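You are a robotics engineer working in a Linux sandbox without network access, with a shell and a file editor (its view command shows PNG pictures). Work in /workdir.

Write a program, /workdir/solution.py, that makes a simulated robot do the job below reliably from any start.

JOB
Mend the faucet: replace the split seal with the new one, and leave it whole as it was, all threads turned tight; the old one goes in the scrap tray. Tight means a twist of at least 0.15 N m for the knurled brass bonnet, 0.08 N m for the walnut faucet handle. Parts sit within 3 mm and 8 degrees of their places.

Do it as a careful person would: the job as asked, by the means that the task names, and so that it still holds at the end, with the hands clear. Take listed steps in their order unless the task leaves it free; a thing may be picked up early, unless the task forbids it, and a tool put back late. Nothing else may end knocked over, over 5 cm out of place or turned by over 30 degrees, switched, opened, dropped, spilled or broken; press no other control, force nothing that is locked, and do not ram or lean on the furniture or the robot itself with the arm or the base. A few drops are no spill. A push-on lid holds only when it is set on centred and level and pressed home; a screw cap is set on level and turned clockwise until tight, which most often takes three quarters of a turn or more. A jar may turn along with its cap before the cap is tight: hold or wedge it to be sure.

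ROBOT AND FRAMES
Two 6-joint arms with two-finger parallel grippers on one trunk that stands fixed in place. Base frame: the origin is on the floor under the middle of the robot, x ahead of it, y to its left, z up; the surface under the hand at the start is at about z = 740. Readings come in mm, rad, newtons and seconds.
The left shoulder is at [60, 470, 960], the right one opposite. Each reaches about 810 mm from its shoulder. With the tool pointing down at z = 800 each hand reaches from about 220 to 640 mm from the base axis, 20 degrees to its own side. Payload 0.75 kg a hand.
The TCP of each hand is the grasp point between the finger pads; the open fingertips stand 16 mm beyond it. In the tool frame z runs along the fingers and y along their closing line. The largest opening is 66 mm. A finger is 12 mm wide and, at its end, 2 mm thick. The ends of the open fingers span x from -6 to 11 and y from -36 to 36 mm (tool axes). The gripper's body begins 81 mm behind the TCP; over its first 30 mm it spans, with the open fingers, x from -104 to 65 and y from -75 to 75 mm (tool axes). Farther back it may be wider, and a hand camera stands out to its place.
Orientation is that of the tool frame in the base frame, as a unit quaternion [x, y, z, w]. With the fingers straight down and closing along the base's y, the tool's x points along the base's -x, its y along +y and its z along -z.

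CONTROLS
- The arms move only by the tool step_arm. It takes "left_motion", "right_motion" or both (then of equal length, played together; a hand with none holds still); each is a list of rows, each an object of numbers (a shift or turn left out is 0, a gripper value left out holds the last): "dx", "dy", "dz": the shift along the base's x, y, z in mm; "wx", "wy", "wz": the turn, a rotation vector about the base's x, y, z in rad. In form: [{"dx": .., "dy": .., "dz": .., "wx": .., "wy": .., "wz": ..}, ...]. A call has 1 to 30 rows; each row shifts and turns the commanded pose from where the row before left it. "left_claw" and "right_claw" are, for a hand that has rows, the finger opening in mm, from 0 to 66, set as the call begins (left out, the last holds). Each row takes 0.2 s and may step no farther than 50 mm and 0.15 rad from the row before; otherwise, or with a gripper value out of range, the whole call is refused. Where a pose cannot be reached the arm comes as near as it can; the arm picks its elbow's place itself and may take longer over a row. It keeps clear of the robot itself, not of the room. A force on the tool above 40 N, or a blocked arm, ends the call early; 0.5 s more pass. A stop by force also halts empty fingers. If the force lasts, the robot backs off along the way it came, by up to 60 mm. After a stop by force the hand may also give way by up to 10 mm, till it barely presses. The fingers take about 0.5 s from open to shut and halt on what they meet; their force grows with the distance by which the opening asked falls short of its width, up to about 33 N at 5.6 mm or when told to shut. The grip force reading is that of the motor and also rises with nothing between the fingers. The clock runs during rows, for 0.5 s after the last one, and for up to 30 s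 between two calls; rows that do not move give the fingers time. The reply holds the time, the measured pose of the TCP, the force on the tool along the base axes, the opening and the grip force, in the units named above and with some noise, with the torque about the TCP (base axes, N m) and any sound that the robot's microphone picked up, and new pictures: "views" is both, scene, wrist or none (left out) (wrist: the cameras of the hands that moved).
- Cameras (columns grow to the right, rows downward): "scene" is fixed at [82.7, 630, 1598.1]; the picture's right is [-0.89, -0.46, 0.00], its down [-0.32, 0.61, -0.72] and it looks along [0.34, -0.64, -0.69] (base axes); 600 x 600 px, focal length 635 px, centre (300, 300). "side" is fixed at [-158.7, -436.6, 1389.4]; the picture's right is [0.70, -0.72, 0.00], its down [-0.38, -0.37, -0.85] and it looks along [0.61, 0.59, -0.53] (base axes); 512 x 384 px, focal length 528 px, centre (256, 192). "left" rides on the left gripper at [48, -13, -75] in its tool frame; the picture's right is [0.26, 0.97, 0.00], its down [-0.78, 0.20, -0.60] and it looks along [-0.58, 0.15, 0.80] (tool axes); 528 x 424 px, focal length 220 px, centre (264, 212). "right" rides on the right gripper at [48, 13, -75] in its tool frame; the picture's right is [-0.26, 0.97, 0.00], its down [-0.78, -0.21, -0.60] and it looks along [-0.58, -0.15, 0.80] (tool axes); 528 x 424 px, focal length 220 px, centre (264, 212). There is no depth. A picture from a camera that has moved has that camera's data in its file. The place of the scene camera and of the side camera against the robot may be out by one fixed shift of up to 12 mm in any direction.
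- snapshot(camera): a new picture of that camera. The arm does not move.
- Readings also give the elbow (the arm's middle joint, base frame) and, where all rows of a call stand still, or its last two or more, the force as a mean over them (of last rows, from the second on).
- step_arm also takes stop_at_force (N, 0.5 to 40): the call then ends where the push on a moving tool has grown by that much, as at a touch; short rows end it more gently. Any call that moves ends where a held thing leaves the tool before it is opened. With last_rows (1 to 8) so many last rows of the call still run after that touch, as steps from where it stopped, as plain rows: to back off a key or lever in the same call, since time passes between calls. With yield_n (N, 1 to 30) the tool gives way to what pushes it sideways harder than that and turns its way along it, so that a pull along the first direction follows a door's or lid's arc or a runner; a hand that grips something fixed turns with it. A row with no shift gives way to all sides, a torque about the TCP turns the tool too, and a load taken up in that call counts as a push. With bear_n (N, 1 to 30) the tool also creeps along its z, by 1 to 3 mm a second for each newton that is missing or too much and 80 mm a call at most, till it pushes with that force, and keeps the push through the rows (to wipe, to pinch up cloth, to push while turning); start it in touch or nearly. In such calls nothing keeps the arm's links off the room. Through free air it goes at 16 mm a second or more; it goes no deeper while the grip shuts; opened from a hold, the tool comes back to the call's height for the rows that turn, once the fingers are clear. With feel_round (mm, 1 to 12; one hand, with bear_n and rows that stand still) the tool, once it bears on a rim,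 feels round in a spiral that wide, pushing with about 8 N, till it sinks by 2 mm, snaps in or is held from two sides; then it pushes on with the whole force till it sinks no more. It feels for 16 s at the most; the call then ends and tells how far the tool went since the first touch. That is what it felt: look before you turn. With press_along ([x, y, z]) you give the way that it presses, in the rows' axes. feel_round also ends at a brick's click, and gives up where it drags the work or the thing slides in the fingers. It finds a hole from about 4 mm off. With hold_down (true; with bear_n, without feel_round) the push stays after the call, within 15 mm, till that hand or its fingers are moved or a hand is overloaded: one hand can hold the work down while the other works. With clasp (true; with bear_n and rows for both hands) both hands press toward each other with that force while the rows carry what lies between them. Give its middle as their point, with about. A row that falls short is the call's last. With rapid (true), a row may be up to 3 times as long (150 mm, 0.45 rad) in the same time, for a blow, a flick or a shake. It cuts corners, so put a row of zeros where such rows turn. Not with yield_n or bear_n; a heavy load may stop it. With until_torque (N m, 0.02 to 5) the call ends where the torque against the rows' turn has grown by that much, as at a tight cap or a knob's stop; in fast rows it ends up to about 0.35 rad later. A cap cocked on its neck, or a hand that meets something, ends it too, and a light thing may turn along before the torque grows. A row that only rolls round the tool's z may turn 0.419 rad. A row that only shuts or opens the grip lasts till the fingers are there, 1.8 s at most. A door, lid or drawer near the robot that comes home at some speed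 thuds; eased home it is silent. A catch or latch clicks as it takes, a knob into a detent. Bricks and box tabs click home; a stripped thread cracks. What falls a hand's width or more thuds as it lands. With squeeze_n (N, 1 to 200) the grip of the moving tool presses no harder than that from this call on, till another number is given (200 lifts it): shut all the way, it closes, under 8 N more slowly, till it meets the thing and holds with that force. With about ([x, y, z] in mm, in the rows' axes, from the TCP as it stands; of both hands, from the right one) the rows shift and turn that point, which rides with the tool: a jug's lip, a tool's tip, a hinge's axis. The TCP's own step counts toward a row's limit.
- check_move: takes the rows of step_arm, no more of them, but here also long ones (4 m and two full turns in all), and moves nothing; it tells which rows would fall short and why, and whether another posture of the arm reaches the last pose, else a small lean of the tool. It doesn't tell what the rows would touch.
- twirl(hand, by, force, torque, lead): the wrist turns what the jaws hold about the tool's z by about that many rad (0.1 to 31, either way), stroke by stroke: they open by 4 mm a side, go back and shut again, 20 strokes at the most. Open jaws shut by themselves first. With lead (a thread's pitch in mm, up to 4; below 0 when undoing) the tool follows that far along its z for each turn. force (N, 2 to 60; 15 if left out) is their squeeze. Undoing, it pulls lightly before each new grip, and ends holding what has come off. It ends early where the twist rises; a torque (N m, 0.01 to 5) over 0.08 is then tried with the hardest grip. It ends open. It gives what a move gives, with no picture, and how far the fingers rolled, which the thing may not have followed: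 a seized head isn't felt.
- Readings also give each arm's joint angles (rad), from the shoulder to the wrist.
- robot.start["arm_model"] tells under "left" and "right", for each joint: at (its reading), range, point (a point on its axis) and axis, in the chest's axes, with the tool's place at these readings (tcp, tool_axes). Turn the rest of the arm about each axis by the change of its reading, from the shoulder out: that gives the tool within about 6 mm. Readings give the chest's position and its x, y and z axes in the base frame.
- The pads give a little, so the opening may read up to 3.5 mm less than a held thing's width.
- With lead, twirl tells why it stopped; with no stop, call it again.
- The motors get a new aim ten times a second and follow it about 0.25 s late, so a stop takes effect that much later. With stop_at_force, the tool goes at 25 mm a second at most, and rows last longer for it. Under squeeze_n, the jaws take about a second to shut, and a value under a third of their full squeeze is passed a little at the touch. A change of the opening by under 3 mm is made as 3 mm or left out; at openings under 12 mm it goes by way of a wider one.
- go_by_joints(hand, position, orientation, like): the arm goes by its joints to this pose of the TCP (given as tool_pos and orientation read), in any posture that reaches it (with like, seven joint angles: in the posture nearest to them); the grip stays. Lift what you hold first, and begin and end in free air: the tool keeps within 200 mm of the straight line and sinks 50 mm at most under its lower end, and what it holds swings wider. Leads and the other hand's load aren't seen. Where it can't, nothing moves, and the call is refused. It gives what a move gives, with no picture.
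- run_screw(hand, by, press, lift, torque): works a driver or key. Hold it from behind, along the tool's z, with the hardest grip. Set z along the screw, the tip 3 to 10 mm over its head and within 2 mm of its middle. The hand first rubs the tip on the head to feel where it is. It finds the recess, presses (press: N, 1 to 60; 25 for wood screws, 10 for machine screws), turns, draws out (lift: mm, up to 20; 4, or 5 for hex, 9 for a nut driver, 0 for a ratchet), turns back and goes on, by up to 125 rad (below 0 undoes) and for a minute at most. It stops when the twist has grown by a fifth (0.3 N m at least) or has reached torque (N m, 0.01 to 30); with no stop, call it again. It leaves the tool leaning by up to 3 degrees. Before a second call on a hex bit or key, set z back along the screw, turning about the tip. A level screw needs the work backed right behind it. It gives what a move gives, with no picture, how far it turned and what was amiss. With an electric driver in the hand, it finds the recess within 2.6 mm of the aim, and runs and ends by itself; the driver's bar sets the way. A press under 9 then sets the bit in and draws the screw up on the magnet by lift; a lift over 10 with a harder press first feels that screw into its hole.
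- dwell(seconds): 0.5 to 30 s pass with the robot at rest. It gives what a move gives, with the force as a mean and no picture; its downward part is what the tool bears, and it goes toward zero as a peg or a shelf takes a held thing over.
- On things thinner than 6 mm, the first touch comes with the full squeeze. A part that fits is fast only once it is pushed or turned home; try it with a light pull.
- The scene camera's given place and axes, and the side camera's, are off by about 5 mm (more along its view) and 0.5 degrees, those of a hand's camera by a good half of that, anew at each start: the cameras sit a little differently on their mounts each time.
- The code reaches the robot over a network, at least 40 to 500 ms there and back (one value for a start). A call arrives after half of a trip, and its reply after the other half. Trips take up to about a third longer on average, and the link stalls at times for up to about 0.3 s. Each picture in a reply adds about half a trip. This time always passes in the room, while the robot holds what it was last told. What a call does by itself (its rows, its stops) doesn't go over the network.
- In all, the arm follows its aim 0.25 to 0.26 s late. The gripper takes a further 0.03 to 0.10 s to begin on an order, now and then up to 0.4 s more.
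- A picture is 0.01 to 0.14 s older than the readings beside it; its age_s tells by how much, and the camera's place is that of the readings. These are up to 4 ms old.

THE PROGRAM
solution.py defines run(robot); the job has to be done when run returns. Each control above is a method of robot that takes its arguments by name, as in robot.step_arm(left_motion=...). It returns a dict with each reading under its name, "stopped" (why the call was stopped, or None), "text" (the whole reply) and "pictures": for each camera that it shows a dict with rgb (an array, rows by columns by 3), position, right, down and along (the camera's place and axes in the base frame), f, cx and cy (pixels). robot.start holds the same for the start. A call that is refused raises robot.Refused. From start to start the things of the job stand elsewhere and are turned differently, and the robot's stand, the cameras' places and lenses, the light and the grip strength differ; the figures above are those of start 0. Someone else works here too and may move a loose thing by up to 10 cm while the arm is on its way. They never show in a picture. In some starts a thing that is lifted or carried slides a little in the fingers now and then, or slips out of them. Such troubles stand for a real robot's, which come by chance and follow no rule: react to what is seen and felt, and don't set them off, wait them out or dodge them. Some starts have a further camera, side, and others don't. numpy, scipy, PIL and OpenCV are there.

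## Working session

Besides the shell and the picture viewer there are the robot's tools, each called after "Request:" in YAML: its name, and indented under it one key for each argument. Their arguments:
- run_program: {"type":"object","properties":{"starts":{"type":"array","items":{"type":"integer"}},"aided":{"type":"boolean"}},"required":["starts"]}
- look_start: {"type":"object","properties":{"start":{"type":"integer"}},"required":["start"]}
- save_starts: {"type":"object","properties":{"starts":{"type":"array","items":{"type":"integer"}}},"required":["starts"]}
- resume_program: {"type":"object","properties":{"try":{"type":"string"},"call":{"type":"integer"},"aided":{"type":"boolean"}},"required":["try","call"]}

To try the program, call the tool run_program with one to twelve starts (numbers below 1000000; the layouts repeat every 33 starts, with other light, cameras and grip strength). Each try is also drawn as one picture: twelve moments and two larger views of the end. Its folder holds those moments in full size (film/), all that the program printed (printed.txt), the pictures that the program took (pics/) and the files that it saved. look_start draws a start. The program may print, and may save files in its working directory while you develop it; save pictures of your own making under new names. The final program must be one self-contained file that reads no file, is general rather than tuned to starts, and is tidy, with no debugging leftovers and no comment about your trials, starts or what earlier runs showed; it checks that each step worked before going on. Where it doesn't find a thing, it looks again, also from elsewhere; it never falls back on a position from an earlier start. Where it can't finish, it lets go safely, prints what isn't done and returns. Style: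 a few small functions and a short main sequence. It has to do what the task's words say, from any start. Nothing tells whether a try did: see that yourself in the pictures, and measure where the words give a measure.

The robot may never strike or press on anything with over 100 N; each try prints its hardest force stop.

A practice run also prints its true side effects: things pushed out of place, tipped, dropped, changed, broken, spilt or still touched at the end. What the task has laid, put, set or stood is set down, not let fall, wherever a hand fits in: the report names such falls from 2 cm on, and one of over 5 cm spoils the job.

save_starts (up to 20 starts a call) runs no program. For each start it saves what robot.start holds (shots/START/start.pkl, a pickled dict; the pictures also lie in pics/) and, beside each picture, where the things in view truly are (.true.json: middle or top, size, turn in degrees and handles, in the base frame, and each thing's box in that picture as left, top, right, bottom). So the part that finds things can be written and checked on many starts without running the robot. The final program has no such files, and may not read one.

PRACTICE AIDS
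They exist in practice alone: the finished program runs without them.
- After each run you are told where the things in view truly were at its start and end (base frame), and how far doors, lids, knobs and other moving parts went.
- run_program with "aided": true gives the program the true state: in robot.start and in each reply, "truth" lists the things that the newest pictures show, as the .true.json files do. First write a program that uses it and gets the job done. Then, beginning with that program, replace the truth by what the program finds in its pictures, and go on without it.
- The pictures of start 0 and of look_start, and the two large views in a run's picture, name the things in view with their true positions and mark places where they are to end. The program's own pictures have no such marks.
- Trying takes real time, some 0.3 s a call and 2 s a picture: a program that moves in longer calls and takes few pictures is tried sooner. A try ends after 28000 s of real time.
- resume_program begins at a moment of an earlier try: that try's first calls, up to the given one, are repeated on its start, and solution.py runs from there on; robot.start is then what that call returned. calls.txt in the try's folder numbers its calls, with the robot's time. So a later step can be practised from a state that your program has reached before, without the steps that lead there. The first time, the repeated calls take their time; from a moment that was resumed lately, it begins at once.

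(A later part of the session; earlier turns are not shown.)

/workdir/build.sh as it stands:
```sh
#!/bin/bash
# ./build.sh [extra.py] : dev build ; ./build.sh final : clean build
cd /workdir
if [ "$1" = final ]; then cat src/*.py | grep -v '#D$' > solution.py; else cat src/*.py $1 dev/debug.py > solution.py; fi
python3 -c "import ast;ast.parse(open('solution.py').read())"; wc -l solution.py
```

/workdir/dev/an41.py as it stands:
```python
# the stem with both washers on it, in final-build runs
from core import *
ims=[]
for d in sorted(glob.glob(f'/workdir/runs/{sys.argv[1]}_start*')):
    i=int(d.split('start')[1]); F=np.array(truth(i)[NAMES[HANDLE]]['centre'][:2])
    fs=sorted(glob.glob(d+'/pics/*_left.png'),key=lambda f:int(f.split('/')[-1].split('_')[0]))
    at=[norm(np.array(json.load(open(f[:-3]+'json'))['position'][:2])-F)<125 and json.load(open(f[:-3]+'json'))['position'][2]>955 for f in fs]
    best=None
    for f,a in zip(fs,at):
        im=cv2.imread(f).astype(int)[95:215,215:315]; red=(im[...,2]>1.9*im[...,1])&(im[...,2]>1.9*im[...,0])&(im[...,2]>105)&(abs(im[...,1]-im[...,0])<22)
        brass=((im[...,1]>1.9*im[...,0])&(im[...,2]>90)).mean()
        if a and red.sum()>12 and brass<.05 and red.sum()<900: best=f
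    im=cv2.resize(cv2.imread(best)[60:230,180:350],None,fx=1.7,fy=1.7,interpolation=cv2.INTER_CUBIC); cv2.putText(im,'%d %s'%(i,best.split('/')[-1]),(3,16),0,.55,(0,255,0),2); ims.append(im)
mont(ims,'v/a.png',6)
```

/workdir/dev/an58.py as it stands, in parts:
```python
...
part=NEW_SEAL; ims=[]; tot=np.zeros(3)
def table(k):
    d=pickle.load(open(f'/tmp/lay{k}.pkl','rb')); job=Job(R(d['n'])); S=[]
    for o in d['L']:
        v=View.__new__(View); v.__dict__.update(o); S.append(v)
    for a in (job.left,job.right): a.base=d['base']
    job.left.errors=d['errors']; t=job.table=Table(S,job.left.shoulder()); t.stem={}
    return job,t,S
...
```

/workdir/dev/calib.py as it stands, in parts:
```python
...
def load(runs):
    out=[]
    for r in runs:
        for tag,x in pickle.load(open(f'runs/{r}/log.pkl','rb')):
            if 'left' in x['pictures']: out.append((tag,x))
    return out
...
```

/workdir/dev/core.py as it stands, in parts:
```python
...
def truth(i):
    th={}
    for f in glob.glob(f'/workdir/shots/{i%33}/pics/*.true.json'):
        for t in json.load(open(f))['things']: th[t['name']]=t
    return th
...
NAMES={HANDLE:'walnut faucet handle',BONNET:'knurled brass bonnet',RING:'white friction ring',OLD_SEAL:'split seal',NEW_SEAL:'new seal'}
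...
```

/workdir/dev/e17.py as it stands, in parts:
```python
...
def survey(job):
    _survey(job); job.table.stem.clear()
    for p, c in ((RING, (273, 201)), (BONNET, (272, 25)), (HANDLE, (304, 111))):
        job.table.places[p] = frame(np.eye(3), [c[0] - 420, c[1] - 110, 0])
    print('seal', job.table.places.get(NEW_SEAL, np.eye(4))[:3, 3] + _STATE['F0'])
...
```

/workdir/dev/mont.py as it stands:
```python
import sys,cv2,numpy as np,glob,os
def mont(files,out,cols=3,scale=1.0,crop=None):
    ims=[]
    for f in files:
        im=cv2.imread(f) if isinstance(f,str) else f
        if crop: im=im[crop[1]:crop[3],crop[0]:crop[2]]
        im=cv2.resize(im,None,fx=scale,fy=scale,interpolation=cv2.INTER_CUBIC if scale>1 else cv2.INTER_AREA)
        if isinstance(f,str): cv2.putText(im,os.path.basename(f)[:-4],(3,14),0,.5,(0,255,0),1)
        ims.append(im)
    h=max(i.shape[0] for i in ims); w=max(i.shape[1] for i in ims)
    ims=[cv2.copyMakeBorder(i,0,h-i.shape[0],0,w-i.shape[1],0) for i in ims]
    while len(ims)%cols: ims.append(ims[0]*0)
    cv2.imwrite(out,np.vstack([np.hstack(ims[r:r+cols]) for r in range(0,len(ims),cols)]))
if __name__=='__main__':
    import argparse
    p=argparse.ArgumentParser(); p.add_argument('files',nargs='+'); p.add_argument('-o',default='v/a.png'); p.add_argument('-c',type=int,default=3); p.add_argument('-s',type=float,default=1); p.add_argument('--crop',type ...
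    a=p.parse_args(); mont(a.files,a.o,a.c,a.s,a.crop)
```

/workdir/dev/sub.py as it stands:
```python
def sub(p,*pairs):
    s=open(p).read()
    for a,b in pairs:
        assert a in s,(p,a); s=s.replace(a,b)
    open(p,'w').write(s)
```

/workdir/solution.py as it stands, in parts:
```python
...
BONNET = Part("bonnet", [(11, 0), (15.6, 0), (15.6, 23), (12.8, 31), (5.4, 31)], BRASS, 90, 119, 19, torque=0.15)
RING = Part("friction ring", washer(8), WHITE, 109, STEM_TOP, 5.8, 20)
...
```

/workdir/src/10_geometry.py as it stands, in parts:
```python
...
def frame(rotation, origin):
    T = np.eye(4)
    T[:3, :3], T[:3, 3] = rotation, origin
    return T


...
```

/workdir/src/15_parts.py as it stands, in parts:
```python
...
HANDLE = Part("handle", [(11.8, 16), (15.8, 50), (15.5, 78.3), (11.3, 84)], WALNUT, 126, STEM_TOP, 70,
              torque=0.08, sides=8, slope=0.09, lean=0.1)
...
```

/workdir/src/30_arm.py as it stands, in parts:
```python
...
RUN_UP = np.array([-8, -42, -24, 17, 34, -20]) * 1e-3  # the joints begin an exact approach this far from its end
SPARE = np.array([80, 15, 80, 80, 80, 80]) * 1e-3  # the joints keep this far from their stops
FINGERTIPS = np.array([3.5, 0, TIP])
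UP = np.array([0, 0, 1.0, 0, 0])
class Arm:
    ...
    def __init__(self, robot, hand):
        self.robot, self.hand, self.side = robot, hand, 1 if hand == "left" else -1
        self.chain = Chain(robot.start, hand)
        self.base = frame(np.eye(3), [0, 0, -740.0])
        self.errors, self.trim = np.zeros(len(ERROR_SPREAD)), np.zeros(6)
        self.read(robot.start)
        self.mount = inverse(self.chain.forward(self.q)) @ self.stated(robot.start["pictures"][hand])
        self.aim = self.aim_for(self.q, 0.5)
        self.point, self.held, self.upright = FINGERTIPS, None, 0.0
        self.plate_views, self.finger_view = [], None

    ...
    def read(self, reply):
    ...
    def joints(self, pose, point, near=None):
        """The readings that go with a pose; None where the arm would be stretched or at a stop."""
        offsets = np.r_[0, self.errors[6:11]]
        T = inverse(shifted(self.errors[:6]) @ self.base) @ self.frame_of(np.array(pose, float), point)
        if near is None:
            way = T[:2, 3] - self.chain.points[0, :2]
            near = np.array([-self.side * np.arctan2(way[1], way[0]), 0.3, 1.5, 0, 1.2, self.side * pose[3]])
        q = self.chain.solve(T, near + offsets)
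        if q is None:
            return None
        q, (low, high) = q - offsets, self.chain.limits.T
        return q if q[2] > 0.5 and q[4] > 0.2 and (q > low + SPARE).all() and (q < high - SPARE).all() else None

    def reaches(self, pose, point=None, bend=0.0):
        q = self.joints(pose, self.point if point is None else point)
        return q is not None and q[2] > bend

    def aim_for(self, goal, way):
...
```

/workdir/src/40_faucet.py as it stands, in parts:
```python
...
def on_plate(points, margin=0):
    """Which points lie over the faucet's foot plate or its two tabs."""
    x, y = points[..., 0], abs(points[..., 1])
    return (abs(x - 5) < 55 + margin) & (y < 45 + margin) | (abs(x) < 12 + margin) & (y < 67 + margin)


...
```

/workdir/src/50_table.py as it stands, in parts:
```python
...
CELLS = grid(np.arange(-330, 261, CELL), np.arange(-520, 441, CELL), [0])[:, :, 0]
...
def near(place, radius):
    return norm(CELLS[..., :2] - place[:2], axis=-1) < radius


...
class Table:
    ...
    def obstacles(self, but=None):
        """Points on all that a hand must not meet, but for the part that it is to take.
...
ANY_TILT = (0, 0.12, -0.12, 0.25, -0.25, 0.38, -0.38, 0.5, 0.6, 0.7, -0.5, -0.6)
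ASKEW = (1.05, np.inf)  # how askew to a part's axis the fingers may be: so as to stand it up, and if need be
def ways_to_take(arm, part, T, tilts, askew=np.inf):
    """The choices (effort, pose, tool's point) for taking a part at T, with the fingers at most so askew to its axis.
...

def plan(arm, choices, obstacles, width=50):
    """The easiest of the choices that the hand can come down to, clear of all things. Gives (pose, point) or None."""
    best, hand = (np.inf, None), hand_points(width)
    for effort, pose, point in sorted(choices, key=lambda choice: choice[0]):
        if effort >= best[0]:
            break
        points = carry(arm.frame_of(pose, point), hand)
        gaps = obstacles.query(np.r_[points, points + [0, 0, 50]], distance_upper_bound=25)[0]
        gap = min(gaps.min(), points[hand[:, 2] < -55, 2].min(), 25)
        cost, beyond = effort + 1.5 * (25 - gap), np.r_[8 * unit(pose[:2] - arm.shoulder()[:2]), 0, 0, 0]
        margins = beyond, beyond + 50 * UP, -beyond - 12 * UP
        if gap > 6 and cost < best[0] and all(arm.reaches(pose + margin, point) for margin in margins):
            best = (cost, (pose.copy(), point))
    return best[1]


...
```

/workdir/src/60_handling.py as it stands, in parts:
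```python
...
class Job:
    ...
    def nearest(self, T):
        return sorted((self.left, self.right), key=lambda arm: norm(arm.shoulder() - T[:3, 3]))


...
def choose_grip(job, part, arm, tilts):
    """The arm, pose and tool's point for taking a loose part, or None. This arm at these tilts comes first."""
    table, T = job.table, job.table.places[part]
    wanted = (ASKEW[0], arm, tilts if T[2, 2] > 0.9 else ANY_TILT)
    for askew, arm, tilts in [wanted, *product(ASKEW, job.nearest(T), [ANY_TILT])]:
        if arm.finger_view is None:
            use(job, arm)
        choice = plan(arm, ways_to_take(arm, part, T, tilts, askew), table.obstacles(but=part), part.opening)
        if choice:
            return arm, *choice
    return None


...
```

View /workdir/v/a.png

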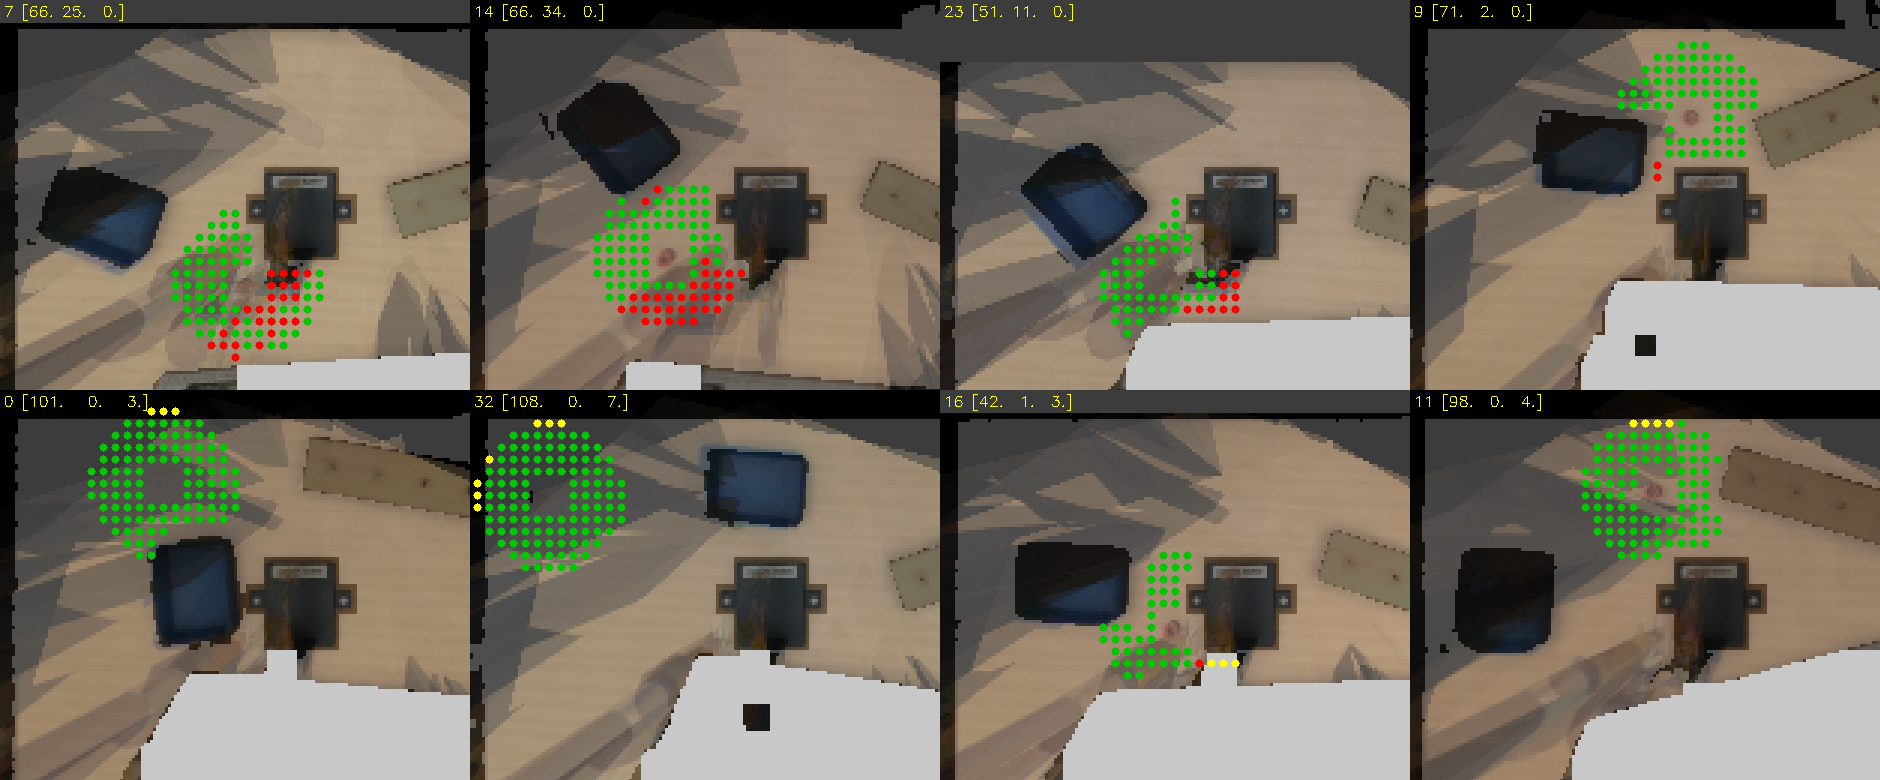

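```bash
cd /workdir && cat > dev/an59.py <<'E'
import core
from an58 import *
for i in map(int,sys.argv[1:]):
    job,t,S=table(i); F0=np.array([*truth(i)[NAMES[HANDLE]]['centre'][:2],740])
    seal=(np.array(truth(i)['new seal']['centre'])-F0)*[1,1,0]; t.votes[near(seal,24)]=2
    free=near(seal,100)&~near(seal,30)&~on_plate(CELLS,part.radius+6)&~ndimage.binary_dilation(t.leaflet,iterations=3)&(CELLS[...,0]>50)
    n=np.zeros(4)
    for r,c in np.argwhere(free):
        if r%4 or c%4: continue
        T=t.places[part]=frame(np.eye(3),CELLS[r,c]); ob=t.obstacles(but=part)
        for k,(tilts,ny) in enumerate(((ANY_TILT,17),((.8,-.7),17),(ANY_TILT+(.8,-.7),33))):
            core.YAWS=np.linspace(-2.8,2.8,ny)[::1] if ny==17 else np.linspace(-2.8,2.8,ny)[1::2]
            if any(plan(a,ways_to_take(a,part,T,tilts),ob,part.opening) for a in job.nearest(T)): break
        else: k=3
        n[k]+=1
    print(i,n,flush=True)
E
export OMP_NUM_THREADS=1 OPENBLAS_NUM_THREADS=1
python3 dev/an59.py 7 23 > /tmp/m1 2>&1 & python3 dev/an59.py 14; wait; cat /tmp/m1
```

```text
14 [30.  4.  4. 24.]
7 [56.  5.  2. 18.]
23 [43.  0.  1. 12.]
```

```bash
cd /workdir && python3 - <<'E'
import sys; sys.path.insert(0,'dev')
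from sub import sub
sub('src/30_arm.py',
('(q > low + SPARE).all() and (q < high - SPARE).all()','(q > low + 0.015).all() and (q < high - 0.015).all()'),
('SPARE = np.array([80, 15, 80, 80, 80, 80]) * 1e-3  # the joints keep this far from their stops\n','SPARE = 0.08  # the joints keep this far from their stops, unless there is no other way\n'),
('''    def reaches(self, pose, point=None, bend=0.0):
''','''    def reaches(self, pose, point=None, bend=0.0, spare=SPARE):
'''),
('return q is not None and q[2] > bend\n','return q is not None and q[2] > bend and np.abs(self.chain.limits.T - q).min() > spare\n'))
sub('src/50_table.py',
('def plan(arm, choices, obstacles, width=50):','def plan(arm, choices, obstacles, width, spare=SPARE):'),
('all(arm.reaches(pose + margin, point) for margin in margins)','all(arm.reaches(pose + margin, point, spare=spare) for margin in margins)'))
sub('src/60_handling.py',
('for askew, arm, tilts in [wanted, *product(ASKEW, job.nearest(T), [ANY_TILT])]:','for spare, (askew, arm, tilts) in product((SPARE, 0), [wanted, *product(ASKEW, job.nearest(T), [ANY_TILT])]):'),
('tilts, askew), table.obstacles(but=part), part.opening)','tilts, askew), table.obstacles(but=part), part.opening, spare)'))
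import pickle,numpy as np,json,re
s=pickle.load(open('shots/172/start.pkl','rb'))
s['pictures']={h:{k:v for k,v in p.items() if k!='rgb'} for h,p in s['pictures'].items()}; s.pop('text',None); s.pop('truth',None)
txt=json.dumps(s,default=lambda a:np.asarray(a).tolist())
e=open('dev/e17.py').read().split('\n')
e=['_START = _js.loads(%r)'%txt if l.startswith('_START') else l for l in e]
open('dev/e18.py','w').write('\n'.join(e).replace('((RING, (273, 201)), (BONNET, (272, 25)), (HANDLE, (304, 111)))','((BONNET, (330, 205)), (HANDLE, (306, 108)))'))
E
grep -n "plan(" src/*.py | cut -c1-150; diff -r src old/src_run053; ./build.sh dev/e18.py
```

```text
src/50_table.py:220:def plan(arm, choices, obstacles, width, spare=SPARE):
src/60_handling.py:90:        choice = plan(arm, choices, table.obstacles(), 60)
src/60_handling.py:165:        choice = plan(arm, ways_to_take(arm, part, T, tilts, askew), table.obstacles(but=part), part.opening, spare)
src/60_handling.py:210:    choice = plan(arm, choices, job.table.obstacles(), part.opening)
src/60_handling.py:236:        if plan(arm, leaves, obstacles, part.opening) and plan(next_arm, takes, obstacles, part.opening):
src/70_main.py:33:    reached = plan(job.left, choices, table.obstacles(but=part), part.opening)
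diff -r src/30_arm.py old/src_run053/30_arm.py
10d9
< SPARE = 0.08  # the joints keep this far from their stops, unless there is no other way
81c80
<         return q if q[2] > 0.5 and q[4] > 0.2 and (q > low + 0.015).all() and (q < high - 0.015).all() else None
---
>         return q if q[2] > 0.5 and q[4] > 0.2 and (q > low + 0.08).all() and (q < high - 0.08).all() else None
83c82
<     def reaches(self, pose, point=None, bend=0.0, spare=SPARE):
---
>     def reaches(self, pose, point=None, bend=0.0):
85c84
<         return q is not None and q[2] > bend and np.abs(self.chain.limits.T - q).min() > spare
---
>         return q is not None and q[2] > bend
diff -r src/50_table.py old/src_run053/50_table.py
220c220
< def plan(arm, choices, obstacles, width, spare=SPARE):
---
> def plan(arm, choices, obstacles, width=50):
231c231
<         if gap > 6 and cost < best[0] and all(arm.reaches(pose + margin, point, spare=spare) for margin in margins):
---
>         if gap > 6 and cost < best[0] and all(arm.reaches(pose + margin, point) for margin in margins):
diff -r src/60_handling.py old/src_run053/60_handling.py
162c162
<     for spare, (askew, arm, tilts) in product((SPARE, 0), [wanted, *product(ASKEW, job.nearest(T), [ANY_TILT])]):
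---
>     for askew, arm, tilts in [wanted, *product(ASKEW, job.nearest(T), [ANY_TILT])]:
165c165
<         choice = plan(arm, ways_to_take(arm, part, T, tilts, askew), table.obstacles(but=part), part.opening, spare)
---
>         choice = plan(arm, ways_to_take(arm, part, T, tilts, askew), table.obstacles(but=part), part.opening)
1645 solution.py
```

Request:
resume_program:
  try: "055_start172"
  call: 471
  aided: true

```text
start 172: the program ran to its end; ended at 1534 s after 418 calls; force stops 0; side effects: none; picture: runs/059_start172/film.png
truly, at the start (base frame, mm): new seal middle [520.0, 38.0, 744.0], turned -139.0 degrees; knurled brass bonnet middle [420.0, 110.0, 845.0], turned -90.0 degrees; walnut faucet handle middle [420.0, 110.0, 908.0], turned -90.0 degrees; scrap top [422.0, -133.0, 744.0], turned -109.0 degrees; scrap tray middle [422.0, -133.0, 753.0], turned -109.0 degrees; peg board middle [384.0, 353.0, 751.0], turned -73.0 degrees
truly, at the end (base frame, mm): new seal middle [420.0, 110.0, 845.0], turned 150.0 degrees; knurled brass bonnet middle [420.0, 110.0, 846.0], turned 154.0 degrees; walnut faucet handle middle [420.0, 110.0, 908.0], turned -162.0 degrees; split seal middle [426.0, -136.0, 748.0], turned -139.0 degrees; scrap top [423.0, -133.0, 744.0], turned -109.0 degrees; peg board middle [384.0, 353.0, 751.0], turned -73.0 degrees; scrap tray middle [423.0, -133.0, 753.0], turned -109.0 degrees
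seal [552.1  89.1 740. ]
The faucet is mended.
cpu 17 s, 48 views
```

```bash
cd /workdir && awk '/## pick new seal/{c++} c==1' runs/059_start172/notes.txt | head -24 | cut -c1-230; ./build.sh final && md5sum solution.py && awk 'length>120{print FILENAME": "FNR": "length}' solution.py; grep -n "note(\|tag(\|keep(\|true_at\|truth\|_STATE\|open(\|pickle\|#D" solution.py; cp -r src old/src_run060; cp solution.py old/solution_run060.py; timeout 500 python3 dev/mock.py 2>&1 | cut -c1-60 | tr '\n' '|'
```

```text
35 ## pick new seal t=935
36 claw 37.40 200 w 37.70 0.00 moved [-0.2  0.1  0.2]
37 move l [132.1 -20.9  50.   -1.    0.6] miss [ 1.6 -0.9  0.7] way [0.5 1.  1.  1.  0.  0. ] dq [ -1.1   7.4 -15.6   2.7   5.8   9.2] Fz 4.50 tw -0.06 w 37.70
38 view 15 pick new seal
38 find new seal guess [132.1 -20.9] score 0.78 [132.2 -20.6   4.5] axis [0. 0. 1.] truly [132. -21.   0.]
39 move l [132.2 -20.6   9.   -1.    0.6] miss [ 1.1 -0.7  1.3] way [0. 1. 0. 1. 0. 0.] dq [-0.9  3.1 -9.3  2.5  4.1  5.9] Fz 5.90 tw -0.02 w 37.70
42 approach 1 [132.2 -20.6   0.   -1.    0.6] first [-1.2 -2.3  1.1] miss [-1.1 -2.3  1.1] dq [ 1.5 -0.  -0.3 10.   1.4 -6.8] trim [ 2.5 -1.  -0.2  0.3 -0.4  2. ] t 947.50
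45 approach 2 [132.2 -20.6   0.   -1.    0.6] first [-0.9 -1.1  0.7] miss [-1.6 -1.1 -0.2] dq [  0.1  -2.7   9.9  12.3  -3.9 -12.9] trim [ 4.1 -1.8  1.9  0.5 -0.8  2.5] t 950.40
48 approach 3 [132.2 -20.6   0.   -1.    0.6] first [0.7 0.2 0.8] miss [0.8 0.  1.1] dq [-2.2  2.1 -6.4  3.8  5.5 -3.8] trim [ 3.7 -2.2  0.5  0.4 -0.1  3.1] t 953.20
51 approach 4 [132.2 -20.6   0.   -1.    0.6] first [-0.1  0.2 -0.8] miss [ 0.6 -0.3  1. ] dq [ -1.5  -3.5   6.2   7.9  -5.6 -13.1] trim [ 3.6 -2.5 -0.9  0.3  0.3  3.8] t 956.00
54 approach 5 [132.2 -20.6   0.   -1.    0.6] first [ 0.3 -0.   0.6] miss [ 0.3 -0.1  1.1] dq [-1.3 -0.2 -1.9  4.   2.8 -2.9] trim [ 3.6 -3.3 -1.4  0.1  0.9  4.3] t 958.90
57 approach 6 [132.2 -20.6   0.   -1.    0.6] first [-0.5  0.6 -2. ] miss [ 0.1  0.7 -0.8] dq [-2.7  3.5 -2.6  5.4  3.8 -5.5] trim [ 3.  -2.8 -1.   0.1  0.7  3.5] t 961.80
58 view 16 pick new seal
58 find new seal guess [132.2 -20.6] score 0.78 [132.3 -20.9   4.5] axis [0. 0. 1.] truly [132. -21.   0.]
59 claw 0 8 w 16.40 6.60 moved [-0.9  0.6 -1.8]
59 grip new seal point [ 6.8  0.  17.9] upright 0.59 truly [131. -20.   0.]
60 move l [132.8 -21.3  33.1  -1.1   0.6] miss [ 2.5 -0.7  6.3] way [0. 0. 1. 0. 1. 1.] dq [-2.2 -8.8 -0.9  5.3 -0.5 -5.6] Fz -8.80 tw 0.06 w 16.40
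61 view 17 pick new seal
61 hold new seal 0.76 [ 0.3  0.1 -0.1] at [130.2 -21.   26.7] truly [130. -20.  27.]
61 ## set new seal t=967
62 move l [-154.   -88.   110.    -2.1    0.3] miss [ 1.4  2.8 -2.8] way [1. 1. 1. 1. 0. 0.] dq [-6.5  0.9  9.2  2.9 -3.3 -7.1] Fz 5.20 tw 0.02 w 16.40
63 view 18 set new seal
63 hold new seal 0.69 [-0.1  0.1  0.4] at [-155.2  -90.8  113.3] truly [-156.  -91.  110.] tilt 17
63 covered 0.00
1540 solution.py
922da51a1c95bcbc9750df9150c708f4  solution.py
0 [470. 110.] 336 4s |1 [420. 110.] 359 5s |2 [370.  60.] 359 4s |3 [370.  60.] 341 4s |4 [470.  60.] 418 4s |5 [470.  60.] 418 4s |6 [370.  60.] 314 4s |7 [420. 110.] 359 4s |8 [470. 160.] 314 2s |9 [470. 210.] 313 2s |10 [370.  60.] 341 4s |11 [470.  60.] 418 4s |12 [420.  10.] 436 5s |13 [420. 110.] 341 3s |14 [470. 160.] 332 3s |15 [470.  60.] 418 4s |16 [420. 110.] 360 5s |17 [470.  60.] 418 5s |18 [470.  60.] 418 4s |19 [370.  60.] 359 5s |20 [470. 210.] 313 3s |21 [420.  10.] 436 5s |22 [470.  60.] 418 4s |23 [370.  60.] 341 5s |24 [470.  60.] 419 4s |25 [370.  60.] 314 4s |26 [470.  60.] 418 4s |27 [470.  60.] 418 4s |28 [420. 110.] 341 3s |29 [370.  60.] 342 4s |30 [420.  10.] 418 5s |31 [370.  10.] 363 4s |32 [470. 160.] 341 3s |
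```

Request:
run_program:
  starts: [181,183,184,185,186,187,188,189,191,192,193,194]

```text
start 181: the program ran to its end; ended at 1072 s after 702 calls; force stops 0; side effects: none; picture: runs/060_start181/film.png
truly, at the start (base frame, mm): new seal middle [458.0, 21.0, 744.0], turned 120.0 degrees; knurled brass bonnet middle [420.0, 110.0, 845.0], turned -90.0 degrees; walnut faucet handle middle [420.0, 110.0, 908.0], turned -90.0 degrees; scrap top [394.0, -97.0, 744.0], turned -93.0 degrees; peg board middle [397.0, 339.0, 751.0], turned -108.0 degrees; scrap tray middle [394.0, -97.0, 753.0], turned -93.0 degrees; leaflet middle [629.0, 138.0, 873.0], turned -88.0 degrees
truly, at the end (base frame, mm): new seal middle [420.0, 110.0, 845.0], turned 126.0 degrees; knurled brass bonnet middle [420.0, 110.0, 846.0], turned 178.0 degrees; walnut faucet handle middle [420.0, 110.0, 908.0], turned -179.0 degrees; split seal middle [393.0, -105.0, 748.0], turned -112.0 degrees; scrap top [394.0, -97.0, 744.0], turned -93.0 degrees; peg board middle [397.0, 339.0, 751.0], turned -108.0 degrees
The faucet is mended.

start 183: the program ran to its end; ended at 1214 s after 839 calls; force stops 0; side effects: none; picture: runs/060_start183/film.png
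truly, at the start (base frame, mm): new seal middle [386.0, 137.0, 744.0], turned -82.0 degrees; knurled brass bonnet middle [470.0, 60.0, 845.0], turned -90.0 degrees; walnut faucet handle middle [470.0, 60.0, 908.0], turned -90.0 degrees; scrap top [451.0, -124.0, 744.0], turned 140.0 degrees; scrap tray middle [451.0, -124.0, 753.0], turned 140.0 degrees; peg board middle [444.0, 322.0, 751.0], turned -60.0 degrees
truly, at the end (base frame, mm): new seal middle [471.0, 59.0, 844.0], turned -39.0 degrees; knurled brass bonnet middle [470.0, 60.0, 846.0], turned -70.0 degrees; walnut faucet handle middle [470.0, 60.0, 908.0], turned -105.0 degrees; split seal middle [455.0, -134.0, 748.0], turned -105.0 degrees; scrap top [451.0, -124.0, 744.0], turned 140.0 degrees; peg board middle [444.0, 322.0, 751.0], turned -60.0 degrees
Trouble: the left arm was stopped (stopped in row 2 (left hand): the held thing left the tool; the commanded pose is now the measured one)
The faucet is mended.

start 184: the program ran to its end; ended at 971 s after 656 calls; force stops 0; side effects: none; picture: runs/060_start184/film.png
truly, at the start (base frame, mm): new seal middle [331.0, -215.0, 744.0], turned -148.0 degrees; knurled brass bonnet middle [370.0, 60.0, 845.0], turned -90.0 degrees; walnut faucet handle middle [370.0, 60.0, 908.0], turned -90.0 degrees; scrap top [408.0, -108.0, 744.0], turned -16.0 degrees; scrap tray middle [408.0, -108.0, 753.0], turned -16.0 degrees; leaflet middle [622.0, 153.0, 873.0], turned -97.0 degrees
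truly, at the end (base frame, mm): new seal middle [370.0, 60.0, 845.0], turned 164.0 degrees; knurled brass bonnet middle [370.0, 60.0, 846.0], turned 160.0 degrees; walnut faucet handle middle [370.0, 60.0, 908.0], turned -163.0 degrees; split seal middle [403.0, -109.0, 748.0], turned -59.0 degrees; scrap top [408.0, -108.0, 744.0], turned -16.0 degrees; peg board middle [410.0, 335.0, 751.0], turned -75.0 degrees
Trouble: the bonnet is not where it was
The faucet is mended.

start 185: the program ran to its end; ended at 1007 s after 637 calls; force stops 0; side effects: none; picture: runs/060_start185/film.png
truly, at the start (base frame, mm): new seal middle [345.0, 96.0, 744.0], turned -2.0 degrees; knurled brass bonnet middle [470.0, 210.0, 845.0], turned -90.0 degrees; walnut faucet handle middle [470.0, 210.0, 908.0], turned -90.0 degrees; scrap top [381.0, -42.0, 744.0], turned -93.0 degrees; peg board middle [374.0, 413.0, 751.0], turned -61.0 degrees; leaflet middle [671.0, 238.0, 873.0], turned -100.0 degrees
truly, at the end (base frame, mm): new seal middle [470.0, 210.0, 844.0], turned 4.0 degrees; knurled brass bonnet middle [470.0, 210.0, 846.0], turned -176.0 degrees; walnut faucet handle middle [470.0, 210.0, 908.0], turned -166.0 degrees; split seal middle [383.0, -36.0, 748.0], turned -74.0 degrees; scrap top [381.0, -42.0, 744.0], turned -93.0 degrees; peg board middle [374.0, 413.0, 751.0], turned -61.0 degrees
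Trouble: the bonnet does not go down the stem
The faucet is mended.

start 186: the program ran to its end; ended at 1523 s after 887 calls; force stops 0; side effects: none; picture: runs/060_start186/film.png
truly, at the start (base frame, mm): new seal middle [372.0, -111.0, 744.0], turned 10.0 degrees; knurled brass bonnet middle [420.0, 10.0, 845.0], turned -90.0 degrees; walnut faucet handle middle [420.0, 10.0, 908.0], turned -90.0 degrees; scrap top [331.0, -226.0, 744.0], turned -148.0 degrees; scrap tray middle [331.0, -226.0, 753.0], turned -148.0 degrees; peg board middle [341.0, 253.0, 751.0], turned -104.0 degrees
truly, at the end (base frame, mm): new seal middle [420.0, 10.0, 844.0], turned -66.0 degrees; knurled brass bonnet middle [420.0, 10.0, 846.0], turned -93.0 degrees; walnut faucet handle middle [420.0, 10.0, 908.0], turned -108.0 degrees; split seal middle [332.0, -234.0, 748.0], turned 77.0 degrees; scrap top [331.0, -226.0, 744.0], turned -148.0 degrees; peg board middle [341.0, 253.0, 751.0], turned -104.0 degrees; scrap tray middle [331.0, -226.0, 753.0], turned -148.0 degrees
The faucet is mended.

start 187: the program ran to its end; ended at 1426 s after 917 calls; force stops 0; side effects: none; picture: runs/060_start187/film.png
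truly, at the start (base frame, mm): new seal middle [378.0, 11.0, 744.0], turned 116.0 degrees; knurled brass bonnet middle [470.0, 60.0, 845.0], turned -90.0 degrees; walnut faucet handle middle [470.0, 60.0, 908.0], turned -90.0 degrees; scrap top [470.0, -93.0, 744.0], turned 84.0 degrees; peg board middle [295.0, 165.0, 751.0], turned -95.0 degrees; scrap tray middle [470.0, -93.0, 753.0], turned 84.0 degrees
truly, at the end (base frame, mm): new seal middle [470.0, 59.0, 844.0], turned 89.0 degrees; knurled brass bonnet middle [470.0, 60.0, 845.0], turned -101.0 degrees; walnut faucet handle middle [470.0, 60.0, 908.0], turned -98.0 degrees; split seal middle [471.0, -97.0, 748.0], turned -168.0 degrees; scrap top [471.0, -93.0, 744.0], turned 84.0 degrees; peg board middle [295.0, 165.0, 751.0], turned -95.0 degrees
The faucet is mended.

start 188: the program ran to its end; ended at 928 s after 626 calls; force stops 0; side effects: none; picture: runs/060_start188/film.png
truly, at the start (base frame, mm): new seal middle [457.0, -35.0, 744.0], turned -60.0 degrees; knurled brass bonnet middle [370.0, 60.0, 845.0], turned -90.0 degrees; walnut faucet handle middle [370.0, 60.0, 908.0], turned -90.0 degrees; scrap top [353.0, -129.0, 744.0], turned -138.0 degrees; scrap tray middle [353.0, -129.0, 753.0], turned -138.0 degrees; leaflet middle [612.0, 151.0, 873.0], turned -88.0 degrees; peg board middle [397.0, 339.0, 751.0], turned -109.0 degrees
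truly, at the end (base frame, mm): new seal middle [370.0, 60.0, 845.0], turned -68.0 degrees; knurled brass bonnet middle [370.0, 60.0, 846.0], turned -165.0 degrees; walnut faucet handle middle [370.0, 60.0, 908.0], turned -166.0 degrees; split seal middle [356.0, -136.0, 748.0], turned 41.0 degrees; scrap top [353.0, -129.0, 744.0], turned -138.0 degrees; peg board middle [397.0, 339.0, 751.0], turned -109.0 degrees; scrap tray middle [353.0, -129.0, 753.0], turned -138.0 degrees
The faucet is mended.

start 189: the program ran to its end; ended at 1636 s after 929 calls; force stops 0; side effects: none; picture: runs/060_start189/film.png
truly, at the start (base frame, mm): new seal middle [388.0, 3.0, 744.0], turned 4.0 degrees; knurled brass bonnet middle [470.0, 60.0, 845.0], turned -90.0 degrees; walnut faucet handle middle [470.0, 60.0, 908.0], turned -90.0 degrees; scrap top [433.0, -97.0, 744.0], turned 88.0 degrees; scrap tray middle [433.0, -97.0, 753.0], turned 88.0 degrees; peg board middle [507.0, 313.0, 751.0], turned -111.0 degrees
truly, at the end (base frame, mm): knurled brass bonnet middle [470.0, 60.0, 846.0], turned 90.0 degrees; walnut faucet handle middle [470.0, 60.0, 908.0], turned -107.0 degrees; split seal middle [435.0, -101.0, 748.0], turned -147.0 degrees; scrap top [433.0, -97.0, 744.0], turned 88.0 degrees; peg board middle [507.0, 313.0, 751.0], turned -111.0 degrees
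Trouble: the left arm was stopped (stopped in row 2 (left hand): the held thing left the tool; the commanded pose is now the measured one)
Trouble: the split seal is not where it was
The faucet is mended.

start 191: the program ran to its end; ended at 1469 s after 862 calls; force stops 0; side effects: none; picture: runs/060_start191/film.png
truly, at the start (base frame, mm): new seal middle [389.0, -195.0, 744.0], turned 108.0 degrees; knurled brass bonnet middle [470.0, 60.0, 845.0], turned -90.0 degrees; walnut faucet handle middle [470.0, 60.0, 908.0], turned -90.0 degrees; scrap top [391.0, -87.0, 744.0], turned 0.0 degrees; scrap tray middle [391.0, -87.0, 753.0], turned 0.0 degrees; peg board middle [421.0, 294.0, 751.0], turned -73.0 degrees
truly, at the end (base frame, mm): new seal middle [469.0, 60.0, 844.0], turned 119.0 degrees; knurled brass bonnet middle [470.0, 60.0, 846.0], turned -78.0 degrees; walnut faucet handle middle [470.0, 60.0, 908.0], turned -107.0 degrees; split seal middle [394.0, -94.0, 748.0], turned -125.0 degrees; scrap top [391.0, -88.0, 744.0], turned 0.0 degrees; peg board middle [421.0, 294.0, 751.0], turned -73.0 degrees
The faucet is mended.

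start 192: the program ran to its end; ended at 1472 s after 952 calls; force stops 0; side effects: none; picture: runs/060_start192/film.png
truly, at the start (base frame, mm): new seal middle [425.0, -24.0, 744.0], turned 104.0 degrees; knurled brass bonnet middle [470.0, 60.0, 845.0], turned -90.0 degrees; walnut faucet handle middle [470.0, 60.0, 908.0], turned -90.0 degrees; scrap top [519.0, -171.0, 744.0], turned -51.0 degrees; scrap tray middle [519.0, -171.0, 753.0], turned -51.0 degrees; peg board middle [369.0, 306.0, 751.0], turned -68.0 degrees
truly, at the end (base frame, mm): new seal middle [470.0, 59.0, 844.0], turned 59.0 degrees; knurled brass bonnet middle [470.0, 60.0, 846.0], turned -72.0 degrees; walnut faucet handle middle [470.0, 60.0, 908.0], turned -106.0 degrees; split seal middle [522.0, -182.0, 748.0], turned 93.0 degrees; scrap top [519.0, -171.0, 744.0], turned -51.0 degrees; peg board middle [369.0, 306.0, 751.0], turned -68.0 degrees
Trouble: the split seal is not where it was
The faucet is mended.

start 193: the program ran to its end; ended at 1031 s after 647 calls; force stops 0; side effects: none; picture: runs/060_start193/film.png
truly, at the start (base frame, mm): new seal middle [324.0, -9.0, 744.0], turned 81.0 degrees; knurled brass bonnet middle [420.0, 110.0, 845.0], turned -90.0 degrees; walnut faucet handle middle [420.0, 110.0, 908.0], turned -90.0 degrees; scrap top [425.0, -95.0, 744.0], turned 94.0 degrees; scrap tray middle [425.0, -95.0, 753.0], turned 94.0 degrees; peg board middle [419.0, 381.0, 751.0], turned -82.0 degrees
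truly, at the end (base frame, mm): new seal middle [419.0, 110.0, 845.0], turned -151.0 degrees; knurled brass bonnet middle [420.0, 110.0, 846.0], turned 8.0 degrees; walnut faucet handle middle [420.0, 110.0, 908.0], turned 91.0 degrees; split seal middle [426.0, -102.0, 748.0], turned 20.0 degrees; scrap top [425.0, -95.0, 744.0], turned 94.0 degrees; peg board middle [419.0, 381.0, 751.0], turned -82.0 degrees
Trouble: the new seal is not where it was
The faucet is mended.

start 194: the program ran to its end; ended at 897 s after 585 calls; force stops 0; side effects: none; picture: runs/060_start194/film.png
truly, at the start (base frame, mm): new seal middle [276.0, -20.0, 744.0], turned 171.0 degrees; knurled brass bonnet middle [370.0, 60.0, 845.0], turned -90.0 degrees; walnut faucet handle middle [370.0, 60.0, 908.0], turned -90.0 degrees; scrap top [374.0, -106.0, 744.0], turned -89.0 degrees; peg board middle [375.0, 307.0, 751.0], turned -88.0 degrees; scrap tray middle [374.0, -106.0, 753.0], turned -89.0 degrees; leaflet middle [587.0, 51.0, 873.0], turned -94.0 degrees
truly, at the end (base frame, mm): new seal middle [370.0, 60.0, 844.0], turned -178.0 degrees; knurled brass bonnet middle [370.0, 60.0, 846.0], turned -169.0 degrees; walnut faucet handle middle [370.0, 60.0, 908.0], turned -169.0 degrees; split seal middle [376.0, -117.0, 748.0], turned -10.0 degrees; scrap top [374.0, -106.0, 744.0], turned -89.0 degrees; peg board middle [375.0, 307.0, 751.0], turned -88.0 degrees; scrap tray middle [374.0, -106.0, 753.0], turned -89.0 degrees
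The faucet is mended.
```

```bash
cd /workdir; md5sum solution.py runs/060_start194/solution.py; python3 dev/an41.py 055 && cp v/a.png v/c.png; python3 dev/an41.py 060; python3 - <<'E'
import cv2,numpy as np,glob,os,sys
sys.path.insert(0,'dev')
from mont import mont
cv2.imwrite('v/a.png',np.vstack([cv2.imread('v/a.png'),cv2.imread('v/c.png')]))
for n,o in ((183,'b'),(189,'c')):
    fs=sorted(glob.glob(f'runs/060_start{n}/pics/*.png'),key=lambda f:int(os.path.basename(f).split('_')[0]))[12:]
    mont([cv2.putText(cv2.resize(cv2.imread(f)[:300,80:450],(160,130),interpolation=cv2.INTER_AREA),os.path.basename(f)[:-4],(2,125),0,.45,(0,255,0),1) for f in fs],f'v/{o}.png',12)
fs=sorted(glob.glob(f'runs/060_start185/pics/*.png'),key=lambda f:int(os.path.basename(f).split('_')[0]))[-26:]
fs+=sorted(glob.glob(f'runs/055_start175/pics/*right.png'))[-1:]
mont([cv2.putText(cv2.resize(cv2.imread(f)[:300,80:450],(210,170),interpolation=cv2.INTER_AREA),f[14:17]+' '+os.path.basename(f)[:-4],(2,165),0,.45,(0,255,0),1) for f in fs],f'v/d.png',9)
E
```

```text
922da51a1c95bcbc9750df9150c708f4  solution.py
922da51a1c95bcbc9750df9150c708f4  runs/060_start194/solution.py
```

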